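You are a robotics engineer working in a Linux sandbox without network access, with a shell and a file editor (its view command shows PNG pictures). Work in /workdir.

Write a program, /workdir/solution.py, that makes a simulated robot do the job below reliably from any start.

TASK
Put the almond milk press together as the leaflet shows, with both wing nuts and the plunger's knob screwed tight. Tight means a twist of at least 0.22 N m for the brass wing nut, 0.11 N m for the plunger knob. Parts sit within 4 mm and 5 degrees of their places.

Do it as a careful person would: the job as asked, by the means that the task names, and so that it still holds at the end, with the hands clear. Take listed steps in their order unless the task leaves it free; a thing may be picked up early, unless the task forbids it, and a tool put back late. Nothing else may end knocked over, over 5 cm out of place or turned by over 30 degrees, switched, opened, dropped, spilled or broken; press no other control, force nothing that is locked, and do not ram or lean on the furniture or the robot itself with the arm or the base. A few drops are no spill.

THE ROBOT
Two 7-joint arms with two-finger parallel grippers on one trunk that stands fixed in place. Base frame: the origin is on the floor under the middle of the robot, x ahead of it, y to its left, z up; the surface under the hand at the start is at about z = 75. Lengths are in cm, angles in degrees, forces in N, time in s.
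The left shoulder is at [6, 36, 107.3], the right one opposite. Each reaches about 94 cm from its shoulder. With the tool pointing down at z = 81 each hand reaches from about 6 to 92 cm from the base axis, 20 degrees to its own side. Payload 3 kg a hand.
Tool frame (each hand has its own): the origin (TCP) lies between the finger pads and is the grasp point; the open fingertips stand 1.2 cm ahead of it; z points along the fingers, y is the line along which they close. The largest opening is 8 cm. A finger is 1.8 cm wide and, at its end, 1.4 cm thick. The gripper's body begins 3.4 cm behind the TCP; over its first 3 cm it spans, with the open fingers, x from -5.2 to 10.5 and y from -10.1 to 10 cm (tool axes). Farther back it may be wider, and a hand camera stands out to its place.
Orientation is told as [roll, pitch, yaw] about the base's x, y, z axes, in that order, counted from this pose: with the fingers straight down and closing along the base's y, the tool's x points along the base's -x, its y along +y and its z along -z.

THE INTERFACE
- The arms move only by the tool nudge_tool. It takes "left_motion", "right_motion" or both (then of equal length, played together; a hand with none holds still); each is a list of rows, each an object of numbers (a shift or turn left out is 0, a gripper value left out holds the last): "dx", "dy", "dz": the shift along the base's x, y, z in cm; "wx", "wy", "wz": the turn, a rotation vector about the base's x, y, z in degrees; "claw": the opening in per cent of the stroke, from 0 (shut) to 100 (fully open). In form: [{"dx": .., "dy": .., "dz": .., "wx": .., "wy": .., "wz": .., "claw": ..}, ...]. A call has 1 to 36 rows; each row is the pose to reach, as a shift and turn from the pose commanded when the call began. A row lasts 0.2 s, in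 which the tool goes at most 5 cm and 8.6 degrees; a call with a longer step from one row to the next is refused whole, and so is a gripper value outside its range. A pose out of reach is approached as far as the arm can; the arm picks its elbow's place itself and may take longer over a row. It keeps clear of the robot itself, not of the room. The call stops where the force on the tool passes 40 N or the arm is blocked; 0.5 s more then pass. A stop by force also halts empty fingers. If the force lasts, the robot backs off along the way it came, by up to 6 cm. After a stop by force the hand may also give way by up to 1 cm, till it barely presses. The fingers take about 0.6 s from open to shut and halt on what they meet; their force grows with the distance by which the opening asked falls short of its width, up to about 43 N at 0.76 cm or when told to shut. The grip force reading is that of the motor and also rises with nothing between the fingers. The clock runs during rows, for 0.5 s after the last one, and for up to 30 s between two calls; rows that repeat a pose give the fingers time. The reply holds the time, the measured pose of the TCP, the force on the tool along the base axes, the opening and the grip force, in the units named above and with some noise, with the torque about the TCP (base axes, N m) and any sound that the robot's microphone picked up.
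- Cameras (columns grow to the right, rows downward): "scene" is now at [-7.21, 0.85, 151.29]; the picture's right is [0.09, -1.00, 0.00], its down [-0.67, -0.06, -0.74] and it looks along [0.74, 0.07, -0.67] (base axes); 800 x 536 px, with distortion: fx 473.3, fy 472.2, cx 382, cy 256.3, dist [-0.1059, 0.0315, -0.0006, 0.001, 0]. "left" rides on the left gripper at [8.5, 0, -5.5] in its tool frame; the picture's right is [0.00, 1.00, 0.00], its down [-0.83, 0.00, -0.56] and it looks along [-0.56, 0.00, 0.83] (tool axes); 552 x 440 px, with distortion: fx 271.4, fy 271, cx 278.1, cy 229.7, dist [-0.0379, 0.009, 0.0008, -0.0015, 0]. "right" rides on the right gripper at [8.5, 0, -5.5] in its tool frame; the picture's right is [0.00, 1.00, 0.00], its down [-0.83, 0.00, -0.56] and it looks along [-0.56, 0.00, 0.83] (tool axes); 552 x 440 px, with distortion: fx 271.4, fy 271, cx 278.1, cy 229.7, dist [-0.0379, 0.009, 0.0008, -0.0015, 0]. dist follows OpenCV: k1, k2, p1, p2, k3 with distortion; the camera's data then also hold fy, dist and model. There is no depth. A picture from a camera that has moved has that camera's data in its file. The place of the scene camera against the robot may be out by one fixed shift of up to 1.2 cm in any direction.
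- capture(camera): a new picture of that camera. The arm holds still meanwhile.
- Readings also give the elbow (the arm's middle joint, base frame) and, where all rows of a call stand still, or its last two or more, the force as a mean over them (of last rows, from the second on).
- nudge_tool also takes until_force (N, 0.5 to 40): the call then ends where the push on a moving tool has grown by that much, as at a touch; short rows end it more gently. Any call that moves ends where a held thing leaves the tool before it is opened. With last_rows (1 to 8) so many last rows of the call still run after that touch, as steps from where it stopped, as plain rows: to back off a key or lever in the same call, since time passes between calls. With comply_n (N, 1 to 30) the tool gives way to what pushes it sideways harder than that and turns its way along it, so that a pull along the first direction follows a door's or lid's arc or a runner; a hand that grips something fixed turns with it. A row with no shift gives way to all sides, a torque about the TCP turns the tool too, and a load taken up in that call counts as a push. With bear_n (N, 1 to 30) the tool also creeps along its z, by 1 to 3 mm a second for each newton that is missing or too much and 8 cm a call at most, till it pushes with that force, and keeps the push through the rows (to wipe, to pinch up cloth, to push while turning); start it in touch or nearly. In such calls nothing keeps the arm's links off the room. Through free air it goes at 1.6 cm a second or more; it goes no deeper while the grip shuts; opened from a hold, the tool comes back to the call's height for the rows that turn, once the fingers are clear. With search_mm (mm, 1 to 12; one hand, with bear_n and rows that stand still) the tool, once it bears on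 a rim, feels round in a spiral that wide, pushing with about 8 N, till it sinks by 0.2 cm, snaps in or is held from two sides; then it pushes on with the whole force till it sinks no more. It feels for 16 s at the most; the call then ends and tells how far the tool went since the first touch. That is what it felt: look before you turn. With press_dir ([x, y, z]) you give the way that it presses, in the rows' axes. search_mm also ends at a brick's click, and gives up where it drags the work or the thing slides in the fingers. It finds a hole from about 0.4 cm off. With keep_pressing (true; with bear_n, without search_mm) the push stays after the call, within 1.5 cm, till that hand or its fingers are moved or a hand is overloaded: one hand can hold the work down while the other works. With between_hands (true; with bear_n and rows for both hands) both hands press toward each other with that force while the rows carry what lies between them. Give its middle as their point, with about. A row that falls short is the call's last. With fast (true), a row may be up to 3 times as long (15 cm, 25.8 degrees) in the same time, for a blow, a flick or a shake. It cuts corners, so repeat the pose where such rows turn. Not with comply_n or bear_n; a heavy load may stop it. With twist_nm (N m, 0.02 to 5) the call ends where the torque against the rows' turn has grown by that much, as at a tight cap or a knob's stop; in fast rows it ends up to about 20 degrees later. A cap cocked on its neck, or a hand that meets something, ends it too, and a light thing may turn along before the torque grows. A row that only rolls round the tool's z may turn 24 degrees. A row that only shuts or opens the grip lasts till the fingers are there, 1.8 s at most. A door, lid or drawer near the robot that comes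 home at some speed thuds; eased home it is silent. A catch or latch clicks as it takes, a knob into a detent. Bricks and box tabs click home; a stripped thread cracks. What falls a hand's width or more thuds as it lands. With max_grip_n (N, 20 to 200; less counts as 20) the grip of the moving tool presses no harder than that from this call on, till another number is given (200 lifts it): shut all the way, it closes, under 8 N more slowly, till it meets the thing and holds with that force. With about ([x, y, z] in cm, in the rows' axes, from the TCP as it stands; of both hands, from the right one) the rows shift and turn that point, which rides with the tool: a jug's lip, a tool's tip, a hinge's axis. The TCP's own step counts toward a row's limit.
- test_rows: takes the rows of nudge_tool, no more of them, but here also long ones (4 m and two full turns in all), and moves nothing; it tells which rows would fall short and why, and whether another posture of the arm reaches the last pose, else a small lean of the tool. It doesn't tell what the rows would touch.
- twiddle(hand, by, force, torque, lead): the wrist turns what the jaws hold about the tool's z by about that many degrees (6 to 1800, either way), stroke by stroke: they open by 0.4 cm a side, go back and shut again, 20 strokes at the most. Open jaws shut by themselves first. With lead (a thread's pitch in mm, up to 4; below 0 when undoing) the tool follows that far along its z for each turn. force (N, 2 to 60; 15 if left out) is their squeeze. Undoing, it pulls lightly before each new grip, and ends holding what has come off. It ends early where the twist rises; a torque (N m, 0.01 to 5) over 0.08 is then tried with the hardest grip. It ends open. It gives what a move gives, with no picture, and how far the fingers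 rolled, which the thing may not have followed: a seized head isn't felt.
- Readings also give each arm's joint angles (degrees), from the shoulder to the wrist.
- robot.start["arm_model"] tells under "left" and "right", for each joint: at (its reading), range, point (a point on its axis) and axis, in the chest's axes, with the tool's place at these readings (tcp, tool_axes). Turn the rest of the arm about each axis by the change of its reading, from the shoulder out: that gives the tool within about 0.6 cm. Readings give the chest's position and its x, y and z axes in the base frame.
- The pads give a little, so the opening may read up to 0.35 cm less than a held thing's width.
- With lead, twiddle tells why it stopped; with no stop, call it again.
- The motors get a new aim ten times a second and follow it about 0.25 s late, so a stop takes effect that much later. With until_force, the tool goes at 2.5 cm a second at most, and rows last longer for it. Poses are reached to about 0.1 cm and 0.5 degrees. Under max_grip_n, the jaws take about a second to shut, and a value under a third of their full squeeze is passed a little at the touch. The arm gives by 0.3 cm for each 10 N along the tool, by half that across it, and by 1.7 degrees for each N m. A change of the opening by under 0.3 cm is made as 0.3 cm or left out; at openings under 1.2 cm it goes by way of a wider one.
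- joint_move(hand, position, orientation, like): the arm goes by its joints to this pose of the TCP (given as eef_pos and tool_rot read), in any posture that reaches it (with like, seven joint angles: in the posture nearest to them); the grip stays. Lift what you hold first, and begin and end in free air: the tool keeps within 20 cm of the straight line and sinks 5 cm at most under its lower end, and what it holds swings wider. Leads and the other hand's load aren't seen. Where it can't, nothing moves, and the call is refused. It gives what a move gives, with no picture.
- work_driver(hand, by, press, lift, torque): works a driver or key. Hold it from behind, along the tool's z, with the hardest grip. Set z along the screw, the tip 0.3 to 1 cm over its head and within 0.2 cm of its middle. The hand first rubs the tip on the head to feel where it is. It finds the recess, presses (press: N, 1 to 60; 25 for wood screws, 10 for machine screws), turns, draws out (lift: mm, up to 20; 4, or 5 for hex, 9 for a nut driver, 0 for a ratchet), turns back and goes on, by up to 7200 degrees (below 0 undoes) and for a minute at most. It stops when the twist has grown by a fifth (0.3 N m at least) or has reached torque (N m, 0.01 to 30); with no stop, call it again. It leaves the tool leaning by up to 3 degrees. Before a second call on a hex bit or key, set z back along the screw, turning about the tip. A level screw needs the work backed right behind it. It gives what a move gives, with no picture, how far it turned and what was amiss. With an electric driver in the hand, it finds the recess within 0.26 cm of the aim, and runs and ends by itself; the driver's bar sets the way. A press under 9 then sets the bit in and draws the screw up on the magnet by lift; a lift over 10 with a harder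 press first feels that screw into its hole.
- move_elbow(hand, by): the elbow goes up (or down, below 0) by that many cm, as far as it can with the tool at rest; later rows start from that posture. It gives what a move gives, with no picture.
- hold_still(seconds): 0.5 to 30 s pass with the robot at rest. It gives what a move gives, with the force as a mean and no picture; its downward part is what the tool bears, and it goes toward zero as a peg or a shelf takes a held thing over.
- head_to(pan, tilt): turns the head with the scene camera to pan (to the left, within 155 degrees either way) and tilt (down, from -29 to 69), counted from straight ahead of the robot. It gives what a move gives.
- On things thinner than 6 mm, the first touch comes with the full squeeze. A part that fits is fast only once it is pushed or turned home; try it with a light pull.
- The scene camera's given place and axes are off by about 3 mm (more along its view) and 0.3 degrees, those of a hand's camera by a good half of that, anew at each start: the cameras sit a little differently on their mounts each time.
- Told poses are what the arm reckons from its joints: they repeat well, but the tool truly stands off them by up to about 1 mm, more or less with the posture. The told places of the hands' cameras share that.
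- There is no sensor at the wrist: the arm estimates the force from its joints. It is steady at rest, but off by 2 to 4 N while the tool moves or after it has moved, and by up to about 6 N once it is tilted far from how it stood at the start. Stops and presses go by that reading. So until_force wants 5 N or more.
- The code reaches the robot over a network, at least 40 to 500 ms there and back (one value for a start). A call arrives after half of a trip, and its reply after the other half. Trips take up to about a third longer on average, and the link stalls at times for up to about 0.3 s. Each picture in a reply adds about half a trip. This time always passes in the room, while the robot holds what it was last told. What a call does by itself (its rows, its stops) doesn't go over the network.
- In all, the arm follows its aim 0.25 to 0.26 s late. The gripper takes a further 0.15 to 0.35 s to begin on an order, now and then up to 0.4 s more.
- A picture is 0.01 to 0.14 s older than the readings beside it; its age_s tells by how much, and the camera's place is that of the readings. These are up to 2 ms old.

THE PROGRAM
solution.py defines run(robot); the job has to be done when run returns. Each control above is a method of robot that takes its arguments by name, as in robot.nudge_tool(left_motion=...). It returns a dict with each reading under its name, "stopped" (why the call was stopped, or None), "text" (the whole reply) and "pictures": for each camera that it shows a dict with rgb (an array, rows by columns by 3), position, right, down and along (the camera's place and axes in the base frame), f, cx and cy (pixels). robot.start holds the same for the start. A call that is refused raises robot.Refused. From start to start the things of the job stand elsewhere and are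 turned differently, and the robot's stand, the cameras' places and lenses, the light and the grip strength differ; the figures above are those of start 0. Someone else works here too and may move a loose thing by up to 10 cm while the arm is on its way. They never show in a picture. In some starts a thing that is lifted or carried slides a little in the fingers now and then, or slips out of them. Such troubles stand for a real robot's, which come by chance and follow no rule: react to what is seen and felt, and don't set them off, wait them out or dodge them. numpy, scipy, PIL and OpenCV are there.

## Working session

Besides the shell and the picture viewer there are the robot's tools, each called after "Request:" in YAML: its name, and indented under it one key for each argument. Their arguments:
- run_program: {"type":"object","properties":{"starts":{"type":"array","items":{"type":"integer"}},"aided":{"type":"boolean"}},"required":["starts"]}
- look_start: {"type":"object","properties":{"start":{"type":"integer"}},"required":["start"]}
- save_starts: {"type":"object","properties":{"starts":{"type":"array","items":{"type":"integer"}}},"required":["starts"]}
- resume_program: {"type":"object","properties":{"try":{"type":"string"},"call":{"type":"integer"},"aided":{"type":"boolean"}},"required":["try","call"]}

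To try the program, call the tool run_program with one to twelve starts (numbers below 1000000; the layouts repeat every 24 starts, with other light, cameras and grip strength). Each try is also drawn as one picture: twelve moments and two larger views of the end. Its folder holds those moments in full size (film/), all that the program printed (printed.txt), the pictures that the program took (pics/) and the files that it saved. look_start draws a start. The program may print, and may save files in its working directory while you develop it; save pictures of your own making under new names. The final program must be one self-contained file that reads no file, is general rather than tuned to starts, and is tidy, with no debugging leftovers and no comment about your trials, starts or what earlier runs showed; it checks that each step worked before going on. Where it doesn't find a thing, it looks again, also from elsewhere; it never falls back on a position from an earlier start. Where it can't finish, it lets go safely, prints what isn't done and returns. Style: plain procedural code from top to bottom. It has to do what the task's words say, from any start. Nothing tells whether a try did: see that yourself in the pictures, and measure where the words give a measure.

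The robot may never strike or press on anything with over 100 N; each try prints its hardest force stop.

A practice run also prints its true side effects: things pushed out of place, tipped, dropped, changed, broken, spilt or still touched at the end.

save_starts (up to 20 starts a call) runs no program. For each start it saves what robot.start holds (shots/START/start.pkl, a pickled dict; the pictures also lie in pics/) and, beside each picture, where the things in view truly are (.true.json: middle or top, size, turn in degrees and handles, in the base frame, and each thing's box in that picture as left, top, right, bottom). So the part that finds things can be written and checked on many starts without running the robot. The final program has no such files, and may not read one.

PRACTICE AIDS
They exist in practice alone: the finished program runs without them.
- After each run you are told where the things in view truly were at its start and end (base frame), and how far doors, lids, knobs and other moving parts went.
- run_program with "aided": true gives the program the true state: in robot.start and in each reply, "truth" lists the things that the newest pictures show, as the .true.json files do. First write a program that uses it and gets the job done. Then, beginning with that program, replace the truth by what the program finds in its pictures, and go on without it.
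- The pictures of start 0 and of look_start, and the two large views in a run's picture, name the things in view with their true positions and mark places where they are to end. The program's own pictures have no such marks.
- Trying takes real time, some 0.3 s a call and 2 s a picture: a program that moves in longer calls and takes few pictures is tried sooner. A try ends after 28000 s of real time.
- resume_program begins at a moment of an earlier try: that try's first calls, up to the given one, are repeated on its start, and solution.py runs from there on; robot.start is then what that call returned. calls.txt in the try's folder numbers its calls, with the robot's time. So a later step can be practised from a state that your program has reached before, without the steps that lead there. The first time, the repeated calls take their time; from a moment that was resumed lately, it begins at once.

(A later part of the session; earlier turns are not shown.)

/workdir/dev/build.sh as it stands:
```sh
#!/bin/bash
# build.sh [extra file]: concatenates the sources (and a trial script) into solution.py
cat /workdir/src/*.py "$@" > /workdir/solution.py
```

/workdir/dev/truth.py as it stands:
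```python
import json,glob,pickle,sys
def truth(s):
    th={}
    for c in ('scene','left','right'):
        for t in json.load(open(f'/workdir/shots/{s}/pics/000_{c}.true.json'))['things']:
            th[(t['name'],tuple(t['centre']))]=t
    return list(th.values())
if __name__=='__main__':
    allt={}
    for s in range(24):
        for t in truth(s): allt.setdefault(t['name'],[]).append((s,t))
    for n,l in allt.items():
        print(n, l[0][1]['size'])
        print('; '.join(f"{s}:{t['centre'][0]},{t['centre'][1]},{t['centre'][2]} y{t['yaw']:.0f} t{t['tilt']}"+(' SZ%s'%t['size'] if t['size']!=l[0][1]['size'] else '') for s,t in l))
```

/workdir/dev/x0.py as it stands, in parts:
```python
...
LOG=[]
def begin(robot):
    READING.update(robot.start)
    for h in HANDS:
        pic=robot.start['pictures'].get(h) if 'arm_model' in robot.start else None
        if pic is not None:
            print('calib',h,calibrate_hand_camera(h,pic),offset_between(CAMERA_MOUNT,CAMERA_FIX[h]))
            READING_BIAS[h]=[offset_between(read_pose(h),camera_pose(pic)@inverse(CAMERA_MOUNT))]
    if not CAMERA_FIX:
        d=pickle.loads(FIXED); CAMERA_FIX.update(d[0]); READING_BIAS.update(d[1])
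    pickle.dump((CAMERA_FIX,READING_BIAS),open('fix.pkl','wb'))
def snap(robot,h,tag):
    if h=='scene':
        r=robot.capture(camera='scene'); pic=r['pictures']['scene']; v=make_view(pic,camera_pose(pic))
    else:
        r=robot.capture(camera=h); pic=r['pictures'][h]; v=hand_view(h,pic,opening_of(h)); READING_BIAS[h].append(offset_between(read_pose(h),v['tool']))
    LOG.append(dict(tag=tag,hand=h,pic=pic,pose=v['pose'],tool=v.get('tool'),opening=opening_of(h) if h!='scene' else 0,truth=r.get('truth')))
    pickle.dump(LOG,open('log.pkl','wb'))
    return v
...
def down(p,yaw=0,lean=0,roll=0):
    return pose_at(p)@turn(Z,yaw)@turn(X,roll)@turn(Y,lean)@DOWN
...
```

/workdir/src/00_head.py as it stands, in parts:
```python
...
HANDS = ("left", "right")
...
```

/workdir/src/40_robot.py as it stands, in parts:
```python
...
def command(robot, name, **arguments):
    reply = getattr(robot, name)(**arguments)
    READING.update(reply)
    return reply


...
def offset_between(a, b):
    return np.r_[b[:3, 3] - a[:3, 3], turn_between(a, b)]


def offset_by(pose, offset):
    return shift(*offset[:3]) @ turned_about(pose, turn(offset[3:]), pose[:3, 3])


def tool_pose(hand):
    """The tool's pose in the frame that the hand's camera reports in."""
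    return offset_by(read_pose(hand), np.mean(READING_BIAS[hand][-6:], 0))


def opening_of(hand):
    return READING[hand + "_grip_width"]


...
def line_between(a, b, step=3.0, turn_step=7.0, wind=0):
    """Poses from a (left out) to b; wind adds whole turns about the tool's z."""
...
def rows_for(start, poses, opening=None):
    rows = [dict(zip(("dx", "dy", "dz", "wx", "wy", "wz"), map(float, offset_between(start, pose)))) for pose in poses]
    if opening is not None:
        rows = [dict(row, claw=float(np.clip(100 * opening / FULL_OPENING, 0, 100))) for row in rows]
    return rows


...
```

Request:
resume_program:
  try: "012_start6"
  call: 211
  aided: true

```text
start 6: the program ran to its end; ended at 615 s after 157 calls; force stops 0; side effects: none; picture: runs/015_start6/film.png
truly, at the start (base frame, cm): press base middle [70.0, 0.0, 84.0], turned -90.0 degrees; milk bowl middle [75.6, 22.7, 78.2], turned -90.0 degrees; white sieve stand middle [55.4, 4.1, 76.0], turned 122.0 degrees; sieve disc middle [56.1, -39.3, 76.8], turned 148.0 degrees; perforated cylinder middle [82.2, -10.7, 78.7], turned -5.0 degrees; plunger middle [79.4, -34.0, 84.4], turned -44.0 degrees; walnut crossbar middle [68.8, 40.5, 76.8], turned 0.0 degrees; black spacer sleeve middle [71.8, 33.0, 82.4], turned -90.0 degrees; black spacer sleeve middle [68.3, -30.0, 82.4], turned -90.0 degrees; plunger knob middle [68.5, -39.7, 77.8], turned 23.0 degrees; brass wing nut middle [52.8, 38.8, 75.7], turned -58.0 degrees; brass wing nut middle [51.3, -22.9, 75.8], turned -74.0 degrees; drying board middle [68.8, 29.5, 76.5], turned -90.0 degrees; drying board middle [68.8, -29.5, 76.5], turned -90.0 degrees; lid middle [98.5, 27.5, 84.9], turned -75.0 degrees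; press leaflet middle [99.1, -0.5, 88.3], turned -89.0 degrees
truly, at the end (base frame, cm): press base middle [72.3, 0.0, 84.0], turned -106.0 degrees; milk bowl middle [72.4, 0.0, 79.4], turned -137.0 degrees; white sieve stand middle [72.5, 0.1, 78.6], turned 43.0 degrees; perforated cylinder middle [72.5, 0.1, 82.7], turned -54.0 degrees; plunger middle [72.4, 0.1, 87.4], turned -108.0 degrees; walnut crossbar middle [72.4, 0.0, 90.8], turned -106.0 degrees; black spacer sleeve middle [74.5, 7.4, 83.6], turned 164.0 degrees; black spacer sleeve middle [70.1, -7.5, 83.6], turned -136.0 degrees; plunger knob middle [72.4, 0.1, 96.5], turned -27.0 degrees; brass wing nut middle [52.8, 38.8, 75.7], turned -58.0 degrees; brass wing nut middle [70.1, -7.5, 92.6], turned 147.0 degrees; drying board middle [68.8, -29.5, 76.5], turned -90.0 degrees; drying board middle [68.8, 29.5, 76.5], turned -90.0 degrees; press leaflet middle [99.1, -0.5, 88.3], turned -89.0 degrees
4, 0.0, 90.8], -106.0, 0)] base [([72.3, 0.0, 84.0], -106.0, 0)] knob [([72.5, 0.1, 96.6], 44.0, 0)] plunger [([72.4, 0.1, 87.4], -103.0, 0)]
  opened t 547.2 [72.4   0.08 96.61] yaw -21.0 F [2.1, -1.0, -0.7] Mz -0.17 w 5.42 g 0.1  []
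  regrip t 551.8 [72.39  0.15 96.83] yaw -131.1 F [-0.5, -2.1, -1.9] Mz -0.09 w 3.82 g 34.5  []
kbear15 3 t 562.0 [72.36  0.19 96.63] yaw -21.3 F [-3.8, -3.8, 14.9] Mz 0.04 w 3.82 g 34.6  []
     nut [([72.4, 0.0, 90.8], -106.0, 0)] base [([72.3, 0.0, 84.0], -106.0, 0)] knob [([72.5, 0.1, 96.5], 153.0, 0)] plunger [([72.4, 0.1, 87.4], -106.0, 0)]
  opened t 564.1 [72.37  0.14 96.63] yaw -21.3 F [-0.2, -0.3, -0.9] Mz 0.02 w 5.42 g 0.0  []
  regrip t 568.6 [72.35  0.15 96.71] yaw -131.2 F [2.0, -2.0, -1.7] Mz -0.06 w 3.82 g 35.1  []
  opened t 569.8 [72.35  0.15 96.71] yaw -131.2 F [2.3, -1.7, -1.6] Mz -0.07 w 5.42 g 0.1  []
  regrip t 574.3 [72.41  0.17 97.76] yaw -71.1 F [1.0, -1.1, -2.7] Mz -0.08 w 3.8 g 35.1  []
   steps [-0.01  0.05  0.04 -0.05 -0.03 -0.01] mean -0.00
    t 580.3 [72.41  0.05 97.72] yaw -131.1 F [-0.8, -4.6, 10.0] Mz -0.01 w 3.8 g 35.2  []
     nut [([72.4, 0.0, 90.8], -106.0, 0)] base [([72.3, 0.0, 84.0], -106.0, 0)] knob [([72.4, 0.1, 96.5], 93.0, 0)] plunger [([72.4, 0.1, 87.4], -107.0, 0)]
  opened t 582.2 [72.52  0.06 97.72] yaw -131.2 F [1.3, -0.2, -1.2] Mz 0.02 w 5.4 g 0.0  []
  regrip t 586.2 [72.38  0.17 96.98] yaw -71.3 F [2.2, -0.3, 0.3] Mz 0.03 w 3.8 g 35.4  []
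   steps [-0.05 -0.1  -0.14 -0.09 -0.08 -0.16] mean -0.10
    t 592.2 [72.43  0.09 96.92] yaw -131.4 F [-2.8, -5.7, 19.2] Mz -0.16 w 3.8 g 35.0  []
     nut [([72.4, 0.0, 90.8], -106.0, 0), ([70.1, -7.5, 92.6], 147.0, 0)] base [([72.3, 0.0, 84.0], -106.0, 0)] knob [([72.5, 0.1, 96.5], 33.0, 0)] plunger [([72.4, 0.1, 87.4], -108.0, 0)]
  opened t 594.6 [72.44  0.07 96.94] yaw -131.3 F [0.6, -0.7, -0.8] Mz -0.13 w 5.4 g 0.0  []
  regrip t 599.1 [72.42  0.17 96.23] yaw -71.2 F [0.6, -1.2, -1.7] Mz -0.16 w 3.91 g 35.1  []
   steps [-0.11 -0.02  0.02  0.03  0.02 -0.07] mean -0.02
    t 605.1 [72.47  0.09 96.16] yaw -131.1 F [-4.1, -6.0, 30.2] Mz -0.07 w 3.91 g 35.3  []
     nut [([72.4, 0.0, 90.8], -106.0, 0), ([70.1, -7.5, 92.6], 147.0, 0)] base [([72.3, 0.0, 84.0], -106.0, 0)] knob [([72.5, 0.1, 96.5], -27.0, 0)] plunger [([72.5, 0.1, 87.4], -108.0, 0)]
     nut [([72.4, 0.0, 90.8], -106.0, 0), ([70.1, -7.5, 92.6], 147.0, 0)] base [([72.3, 0.0, 84.0], -106.0, 0)] knob [([72.4, 0.1, 96.5], -27.0, 0)] plunger [([72.4, 0.1, 87.4], -108.0, 0)]
```

```bash
cd /workdir; cat $(ls -d runs/* | tail -1)/printed.txt | cut -c1-200 | sed 's/stopped in //; s/(right hand)//' | head -90
```

```text
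     nut [([70.2, 0.0, 90.8], -90.0, 0), ([70.2, -7.9, 93.3], 166.0, 0)] base [([70.1, -0.1, 84.0], -89.0, 0)] knob [] plunger [([70.2, -0.1, 87.4], -73.0, 0)]
[17.66]
at t 317.5 [70.13 -7.89 93.82] yaw 96.0 F [0.6, -1.0, -1.7] Mz -0.05 w 5.17 g 0.0  []
   | right joints allow a turn about the tool's z of: [130.0, -230.0]
     nut [([70.2, 0.0, 90.8], -90.0, 0), ([70.2, -7.9, 93.3], 166.0, 0)] base [([70.1, -0.1, 84.0], -89.0, 0)] knob [] plunger [([70.2, -0.1, 87.4], -73.0, 0)]
     nut [([70.2, 0.0, 90.8], -90.0, 0), ([70.2, -7.9, 93.3], 166.0, 0)] base [([70.1, -0.1, 84.0], -89.0, 0)] knob [] plunger [([70.2, -0.1, 87.4], -73.0, 0)]
fwd0 t 322.2 [70.09 -7.85 93.8 ] yaw -38.3 F [1.0, -1.0, 0.1] Mz 0.01 w 2.19 g 0.1  []
     nut [([70.1, -0.1, 90.8], -89.0, 0), ([70.2, -7.9, 93.2], 89.0, 0)] base [([70.1, -0.1, 84.0], -89.0, 0)] knob [] plunger [([70.1, -0.1, 87.4], -73.0, 0)]
fwd1 t 329.1 [70.12 -7.79 93.73] yaw -38.1 F [1.1, -2.0, -0.7] Mz -0.15 w 2.11 g 1.3  []
fwd2 t 335.5 [70.07 -7.81 93.64] yaw -38.3 F [-1.0, -0.2, -0.2] Mz 0.14 w 2.13 g 0.7  []
fwd3 t 342.4 [70.08 -7.84 93.63] yaw -37.9 F [1.2, -0.8, 0.1] Mz 0.09 w 2.19 g 0.1  []
fwd4 t 348.8 [70.13 -7.82 93.58] yaw -38.3 F [-0.5, -1.2, -1.1] Mz -0.04 w 2.11 g 0.2  []
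fwd5 t 355.2 [70.09 -7.79 93.49] yaw -38.6 F [-1.7, 0.1, -0.6] Mz -0.15 w 2.15 g 1.2  []
fwd6 t 361.6 [70.08 -7.83 93.44] yaw -38.4 F [1.9, -1.6, -1.2] Mz 0.0 w 2.13 g 0.1  []
fwd7 t 368.0 [70.1  -7.81 93.38] yaw -38.3 F [-0.4, -1.3, -1.2] Mz -0.08 w 2.15 g 0.9  []
fwd8 t 374.4 [70.1  -7.82 93.35] yaw -38.3 F [0.5, 0.3, -2.2] Mz 0.0 w 2.13 g 0.8  []
     nut [([70.1, -0.1, 90.8], -89.0, 0), ([70.2, -7.9, 92.7], 93.0, 0)] base [([70.1, -0.1, 84.0], -89.0, 0)] knob [] plunger [([70.1, -0.1, 87.4], -73.0, 0)]
   steps [-0.04 -0.11 -0.02 -0.06 -0.01  0.  ] mean -0.04
    t 384.5 [70.14 -7.91 93.28] yaw 143.8 F [0.8, -2.6, -2.0] Mz 0.0 w 2.13 g 0.6  []
slow t 393.1 [70.08 -7.84 93.27] yaw -38.1 F [1.6, -1.8, -1.0] Mz 0.05 w 2.15 g 1.1  []
     nut [([70.1, -0.1, 90.8], -89.0, 0), ([70.2, -7.9, 92.7], -86.0, 0)] base [([70.1, -0.1, 84.0], -89.0, 0)] knob [] plunger [([70.1, -0.1, 87.4], -73.0, 0)]
slow t 403.2 [70.12 -7.93 93.23] yaw 55.8 F [0.7, -2.8, -1.5] Mz 0.2 w 1.86 g 6.2 row 22 : the torque grew by the amoun []
     nut [([70.1, -0.1, 90.8], -89.0, 0), ([70.1, -7.9, 92.6], -176.0, 0)] base [([70.0, -0.1, 84.0], -89.0, 0)] knob [] plunger [([70.1, -0.1, 87.4], -73.0, 0)]
   steps [0.37 0.46 0.42 0.43] mean 0.42
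    t 407.3 [70.14 -7.94 93.22] yaw 48.4 F [2.2, -0.5, -2.0] Mz 0.43 w 1.92 g 8.1  []
     nut [([70.1, -0.1, 90.8], -89.0, 0), ([70.1, -7.9, 92.6], 178.0, 0)] base [([70.0, -0.1, 84.0], -89.0, 0)] knob [] plunger [([70.1, -0.1, 87.4], -73.0, 0)]
   steps [0.45 0.5  0.55 0.63] mean 0.53
    t 411.5 [70.15 -7.95 93.23] yaw 40.7 F [1.8, -2.4, -2.5] Mz 0.63 w 1.98 g 10.1  []
     nut [([70.1, -0.1, 90.8], -89.0, 0), ([70.1, -7.9, 92.6], 172.0, 0)] base [([70.0, -0.1, 84.0], -89.0, 0)] knob [] plunger [([70.1, -0.1, 87.4], -73.0, 0)]
   steps [0.69 0.67 0.65 0.7 ] mean 0.68
    t 415.6 [70.09 -7.95 93.24] yaw 32.9 F [0.5, -2.7, -1.9] Mz 0.7 w 2.05 g 12.6  []
     nut [([70.1, -0.1, 90.8], -90.0, 0), ([70.1, -7.9, 92.6], 165.0, 0)] base [([70.0, -0.1, 84.0], -90.0, 0)] knob [] plunger [([70.1, -0.1, 87.4], -74.0, 0)]
   steps [0.54 0.42 0.39 0.33] mean 0.42
    t 419.8 [70.09 -7.67 93.26] yaw 24.5 F [-1.2, 4.4, -1.2] Mz 0.33 w 1.98 g 9.8  []
     nut [([71.4, 0.1, 90.8], -100.0, 0), ([70.0, -7.6, 92.6], 155.0, 0)] base [([71.3, 0.1, 84.0], -100.0, 0)] knob [] plunger [([71.4, 0.2, 87.4], -83.0, 0)]
   steps [0.36 0.49 0.7  0.28] mean 0.46
    t 423.9 [70.11 -7.68 93.27] yaw 16.5 F [0.5, 2.2, -2.1] Mz 0.28 w 2.01 g 11.5  []
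     nut [([72.2, 0.0, 90.8], -106.0, 0), ([70.0, -7.5, 92.6], 148.0, 0)] base [([72.1, 0.0, 84.0], -106.0, 0)] knob [] plunger [([72.2, 0.0, 87.4], -89.0, 0)]
     nut [([72.3, -0.1, 90.8], -106.0, 0), ([70.0, -7.6, 92.6], 147.0, 0)] base [([72.2, -0.1, 84.0], -106.0, 0)] knob [] plunger [([72.3, 0.0, 87.4], -90.0, 0)]
knob t 437.3 [ 68.51 -39.74  78.83] yaw 90.3 F [0.9, -1.4, 0.2] Mz -0.1 w 3.8 g 35.6  []
push t 438.9 [ 68.53 -39.75  78.83] yaw 89.8 F [-5.6, -0.2, 18.2] Mz -0.09 w 3.8 g 34.4  []
push t 440.0 [ 68.54 -39.75  78.83] yaw 89.8 F [-4.9, -0.5, 17.9] Mz -0.11 w 3.8 g 34.8  []
open t 441.9 [ 68.55 -39.73  78.83] yaw 89.8 F [1.1, -2.8, -1.4] Mz -0.1 w 5.81 g 0.1  []
down t 457.1 [72.2  -0.03 98.28] yaw -170.0 F [1.1, -1.4, 0.0] Mz -0.19 w 3.8 g 35.0 row 10 : the force on the tool change []
     nut [([72.3, -0.1, 90.8], -106.0, 0), ([70.0, -7.6, 92.6], 147.0, 0)] base [([72.2, -0.1, 84.0], -106.0, 0)] knob [([72.3, -0.1, 97.2], 123.0, 0)] plunger [([72.3, -0.1, 87.4], -90.0, 0)]
search t 474.5 [72.31  0.05 98.24] yaw -171.2 F [-3.5, -3.5, 6.5] Mz -0.04 w 3.8 g 34.6  []
   | right joints allow a turn about the tool's z of: [210.0, -120.0] / the right tool went since the first touch: [0.08, 0.07, 0.0]
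     nut [([72.3, -0.1, 90.8], -106.0, 0), ([70.0, -7.6, 92.6], 147.0, 0)] base [([72.2, -0.1, 84.0], -106.0, 0)] knob [([72.4, 0.0, 97.2], 122.0, 0)] plunger [([72.4, 0.0, 87.4], -88.0, 0)]
kbear0 t 477.9 [72.28  0.04 98.18] yaw -23.1 F [-3.3, -3.5, 7.3] Mz -0.1 w 3.8 g 35.1  []
     nut [([72.3, -0.1, 90.8], -106.0, 0), ([70.0, -7.6, 92.6], 147.0, 0)] base [([72.2, -0.1, 84.0], -106.0, 0)] knob [([72.4, 0.1, 97.1], -90.0, 0)] plunger [([72.4, 0.0, 87.4], -89.0, 0)]
  opened t 480.0 [72.26  0.04 98.18] yaw -23.0 F [2.1, -2.1, -0.9] Mz -0.12 w 5.4 g 0.0  []
  regrip t 484.5 [72.38  0.09 97.72] yaw -113.0 F [0.1, -3.0, -0.7] Mz -0.03 w 3.8 g 35.0  []
kbear1 t 488.3 [72.32  0.19 97.55] yaw -22.8 F [-2.4, -1.7, 5.8] Mz -0.08 w 3.8 g 35.4  []
     nut [([72.3, 0.0, 90.8], -106.0, 0)] base [([72.2, -0.1, 84.0], -106.0, 0)] knob [([72.4, 0.1, 97.0], 1.0, 0)] plunger [([72.4, 0.1, 87.4], -97.0, 0)]
  opened t 490.4 [72.4   0.2  97.52] yaw -22.8 F [0.4, -1.9, -1.8] Mz -0.06 w 5.4 g 0.1  []
  regrip t 494.4 [72.41  0.05 97.57] yaw -113.0 F [0.0, -3.9, -0.8] Mz -0.07 w 3.8 g 35.4  []
kbear2 t 498.2 [72.36  0.18 97.4 ] yaw -23.0 F [-4.1, -2.6, 7.1] Mz 0.13 w 3.8 g 34.4  []
     nut [([72.3, 0.0, 90.8], -106.0, 0)] base [([72.2, -0.1, 84.0], -106.0, 0)] knob [([72.4, 0.1, 96.9], 92.0, 0)] plunger [([72.4, 0.1, 87.4], -99.0, 0)]
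  opened t 500.4 [72.36  0.13 97.41] yaw -23.1 F [0.2, -1.3, -1.2] Mz 0.11 w 5.4 g 0.1  []
  regrip t 504.6 [72.4   0.1  97.49] yaw -113.0 F [-0.2, -3.2, -0.8] Mz 0.1 w 3.8 g 34.6  []
   steps [0.03 0.05 0.06 0.1  0.05 0.02] mean 0.05
    t 510.6 [72.38  0.07 97.46] yaw -131.1 F [-1.6, -5.6, 7.6] Mz 0.02 w 3.8 g 34.9  []
kbear15 0 t 517.2 [72.36  0.19 97.27] yaw -21.1 F [-3.7, -4.7, 15.2] Mz -0.02 w 3.8 g 34.8  []
     nut [([72.3, 0.0, 90.8], -106.0, 0)] base [([72.2, -0.1, 84.0], -106.0, 0)] knob [([72.4, 0.1, 96.8], -176.0, 0)] plunger [([72.4, 0.1, 87.4], -101.0, 0)]
  opened t 518.9 [72.4   0.21 97.25] yaw -21.1 F [0.8, -1.1, -2.4] Mz -0.03 w 5.4 g 0.2  []
  regrip t 522.9 [72.37  0.08 96.98] yaw -131.0 F [-2.1, -3.8, -1.1] Mz -0.02 w 3.78 g 34.8  []
kbear15 1 t 530.3 [72.36  0.13 96.82] yaw -21.0 F [-5.1, -1.5, 13.4] Mz -0.09 w 3.78 g 35.3  []
     nut [([72.3, 0.0, 90.8], -106.0, 0)] base [([72.2, -0.1, 84.0], -106.0, 0)] knob [([72.4, 0.1, 96.7], -66.0, 0)] plunger [([72.4, 0.1, 87.4], -102.0, 0)]
  opened t 532.8 [72.35  0.09 96.83] yaw -21.0 F [1.5, -1.6, -0.4] Mz -0.08 w 5.4 g 0.1  []
  regrip t 537.3 [72.34  0.12 96.87] yaw -130.9 F [0.4, -1.5, -1.4] Mz -0.07 w 3.82 g 35.0  []
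kbear15 2 t 545.1 [72.33  0.11 96.7 ] yaw -20.8 F [-7.2, -4.7, 14.0] Mz -0.11 w 3.82 g 35.4  []
     nut [([72.4, 0.0, 90.8], -106.0, 0)] base [([72.3, 0.0, 84.0], -106.0, 0)] knob [([72.5, 0.1, 96.6], 44.0, 0)] plunger [([72.4, 0.1, 87.4], -103.0, 0)]
  opened t 547.2 [72.4   0.08 96.61] yaw -21.0 F [2.1, -1.0, -0.7] Mz -0.17 w 5.42 g 0.1  []
  regrip t 551.8 [72.39  0.15 96.83] yaw -131.1 F [-0.5, -2.1, -1.9] Mz -0.09 w 3.82 g 34.5  []
kbear15 3 t 562.0 [72.36  0.19 96.63] yaw -21.3 F [-3.8, -3.8, 14.9] Mz 0.04 w 3.82 g 34.6  []
     nut [([72.4, 0.0, 90.8], -106.0, 0)] base [([72.3, 0.0, 84.0], -106.0, 0)] knob [([72.5, 0.1, 96.5], 153.0, 0)] plunger [([72.4, 0.1, 87.4], -106.0, 0)]
  opened t 564.1 [72.37  0.14 96.63] yaw -21.3 F [-0.2, -0.3, -0.9] Mz 0.02 w 5.42 g 0.0  []
  regrip t 568.6 [72.35  0.15 96.71] yaw -131.2 F [2.0, -2.0, -1.7] Mz -0.06 w 3.82 g 35.1  []
  opened t 569.8 [72.35  0.15 96.71] yaw -131.2 F [2.3, -1.7, -1.6] Mz -0.07 w 5.42 g 0.1  []
  regrip t 574.3 [72.41  0.17 97.76] yaw -71.1 F [1.0, -1.1, -2.7] Mz -0.08 w 3.8 g 35.1  []
   steps [-0.01  0.05  0.04 -0.05 -0.03 -0.01] mean -0.00
    t 580.3 [72.41  0.05 97.72] yaw -131.1 F [-0.8, -4.6, 10.0] Mz -0.01 w 3.8 g 35.2  []
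     nut [([72.4, 0.0, 90.8], -106.0, 0)] base [([72.3, 0.0, 84.0], -106.0, 0)] knob [([72.4, 0.1, 96.5], 93.0, 0)] plunger [([72.4, 0.1, 87.4], -107.0, 0)]
  opened t 582.2 [72.52  0.06 97.72] yaw -131.2 F [1.3, -0.2, -1.2] Mz 0.02 w 5.4 g 0.0  []
  regrip t 586.2 [72.38  0.17 96.98] yaw -71.3 F [2.2, -0.3, 0.3] Mz 0.03 w 3.8 g 35.4  []
   steps [-0.05 -0.1  -0.14 -0.09 -0.08 -0.16] mean -0.10
    t 592.2 [72.43  0.09 96.92] yaw -131.4 F [-2.8, -5.7, 19.2] Mz -0.16 w 3.8 g 35.0  []
     nut [([72.4, 0.0, 90.8], -106.0, 0), ([70.1, -7.5, 92.6], 147.0, 0)] base [([72.3, 0.0, 84.0], -106.0, 0)] knob [([72.5, 0.1, 96.5], 33.0, 0)] plunger [([72.4, 0.1, 87.4], -108.0, 0)]
  opened t 594.6 [72.44  0.07 96.94] yaw -131.3 F [0.6, -0.7, -0.8] Mz -0.13 w 5.4 g 0.0  []
  regrip t 599.1 [72.42  0.17 96.23] yaw -71.2 F [0.6, -1.2, -1.7] Mz -0.16 w 3.91 g 35.1  []
```

```bash
cd /workdir/dev; python3 - <<'E'
from truth import *
import numpy as np
job=('press base','milk bowl','white sieve stand','sieve disc','perforated cylinder','plunger','walnut crossbar','black spacer sleeve','plunger knob','brass wing nut')
oth={}
for s in range(24):
    T=truth(s); b=[t for t in T if t['name']=='press base'][0]; c=np.array(b['centre'])
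    f=lambda n:' '.join('(%.1f,%.1f y%.0f)'%(*(np.array(t['centre'])-c)[:2],t['yaw']) for t in sorted(T,key=lambda t:-t['centre'][1]) if t['name']==n)
    print(s,c[:2],b['yaw'],'| B',f('drying board'),'| L',f('press leaflet'))
    for t in T:
        if t['name'] not in job+('drying board','press leaflet'): oth.setdefault(t['name'],[]).append(np.r_[(np.array(t['centre'])-c)[:2],t['foot_top_z'],t['size'][:2]])
for n,l in oth.items():
    l=np.array(l); print(n,len(l),'dx',l[:,0].min().round(),l[:,0].max().round(),'dy',l[:,1].min().round(),l[:,1].max().round(),'z',l[0,2:4],'size',l[0,4:])
E
```

```text
0 [75.  5.] -90.0 | B (-1.2,29.5 y-90) (-0.2,-30.6 y-86) | L 
1 [70. -5.] -90.0 | B (-1.2,29.5 y-90) (-1.2,-29.5 y-90) | L 
2 [69.2  0.7] -90.0 | B (-0.4,28.8 y-90) (-0.4,-30.2 y-90) | L 
3 [63.8 -4.3] -87.0 | B (-0.9,28.2 y-90) (0.9,-30.0 y-82) | L 
4 [70.5 -0.1] -64.0 | B (-1.7,29.6 y-90) (-1.7,-29.4 y-90) | L 
5 [63.4 -5.6] -94.0 | B (0.4,30.1 y-90) (0.4,-28.9 y-90) | L 
6 [70.  0.] -90.0 | B (-1.2,29.5 y-90) (-1.2,-29.5 y-90) | L (29.1,-0.5 y-89)
7 [ 75. -15.] -90.0 | B (-1.2,29.5 y-90) | L 
8 [75.  5.] -90.0 | B (-1.2,29.5 y-90) (-1.2,-29.5 y-90) | L 
9 [68.4  5.3] -89.0 | B (0.4,29.2 y-90) (0.6,-29.3 y-89) | L 
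10 [75.6  4.4] -91.0 | B (-1.8,30.1 y-90) (-0.5,-29.2 y-84) | L 
11 [ 69.3 -15.6] -85.0 | B (-0.5,30.1 y-90) (-0.8,-29.8 y-87) | L 
12 [70.4 -5. ] -92.0 | B (-1.6,29.5 y-90) (-1.9,-29.3 y-95) | L 
13 [70.5 -5.5] -92.0 | B (-1.7,30.0 y-90) (-0.8,-29.0 y-89) | L 
14 [65.5 -5.6] -99.0 | B (-1.7,30.1 y-90) (-1.6,-30.3 y-81) | L 
15 [70.  0.] -90.0 | B (-2.2,29.3 y-92) (-1.2,-29.5 y-90) | L 
16 [ 75.3 -14.2] -87.0 | B (-1.5,28.7 y-90) (-1.4,-31.5 y-84) | L 
17 [65.6 -4.4] -98.0 | B (-2.4,29.0 y-92) (-0.3,-31.3 y-89) | L 
18 [78.7  1.6] -90.0 | B (0.1,27.9 y-90) (1.1,-31.6 y-94) | L 
19 [ 65. -10.] -90.0 | B (-1.2,29.5 y-90) (-0.7,-29.9 y-89) | L 
20 [70. -5.] -90.0 | B (-1.2,29.5 y-90) (0.5,-30.2 y-90) | L 
21 [ 75. -10.] -90.0 | B (-1.2,29.5 y-90) (-1.2,-29.5 y-90) | L 
22 [70.3 -5.4] -95.0 | B (-1.5,29.9 y-90) (-1.6,-29.5 y-89) | L 
23 [ 70. -10.] -90.0 | B (-1.2,29.5 y-90) (-0.9,-29.3 y-89) | L 
lid 9 dx 28.0 30.0 dy 27.0 28.0 z [84.1 85.6] size [6.1 6.1]
carob jar 7 dx 28.0 30.0 dy 27.0 28.0 z [75.  85.3] size [7.2 7.2]
```

```bash
cd /workdir; cat > dev/x3.py <<'E'
def both(robot,L,R):
    a={h:tool_pose(h) for h in HANDS}; T=dict(left=L,right=R)
    n=max(len(line_between(a[h],T[h],4.5)) for h in HANDS)
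    command(robot,'nudge_tool',**{h+'_motion':rows_for(a[h],[offset_by(a[h],offset_between(a[h],T[h])*(i+1)/n) for i in range(n)]) for h in HANDS})
def run(robot):
    begin(robot)
    for h in HANDS:
        LOG.append(dict(tag='start',hand=h,pic=robot.start['pictures'][h],opening=opening_of(h),truth=robot.start.get('truth')))
    for x,yl,yr in ((52,42,-14),(72,42,-14),(72,14,-42),(52,14,-42)):
        both(robot,down((x,yl,108)),down((x,yr,108)))
        for h in HANDS: snap(robot,h,'survey')
E
dev/build.sh dev/x0.py dev/x1.py dev/x3.py; sed -i "s/print('calib',h,calibrate_hand_camera(h,pic),offset_between(CAMERA_MOUNT,CAMERA_FIX\[h\]))/calibrate_hand_camera(h,pic)/" dev/x0.py; dev/build.sh dev/x0.py dev/x1.py dev/x3.py
```

```text
(no output)
```

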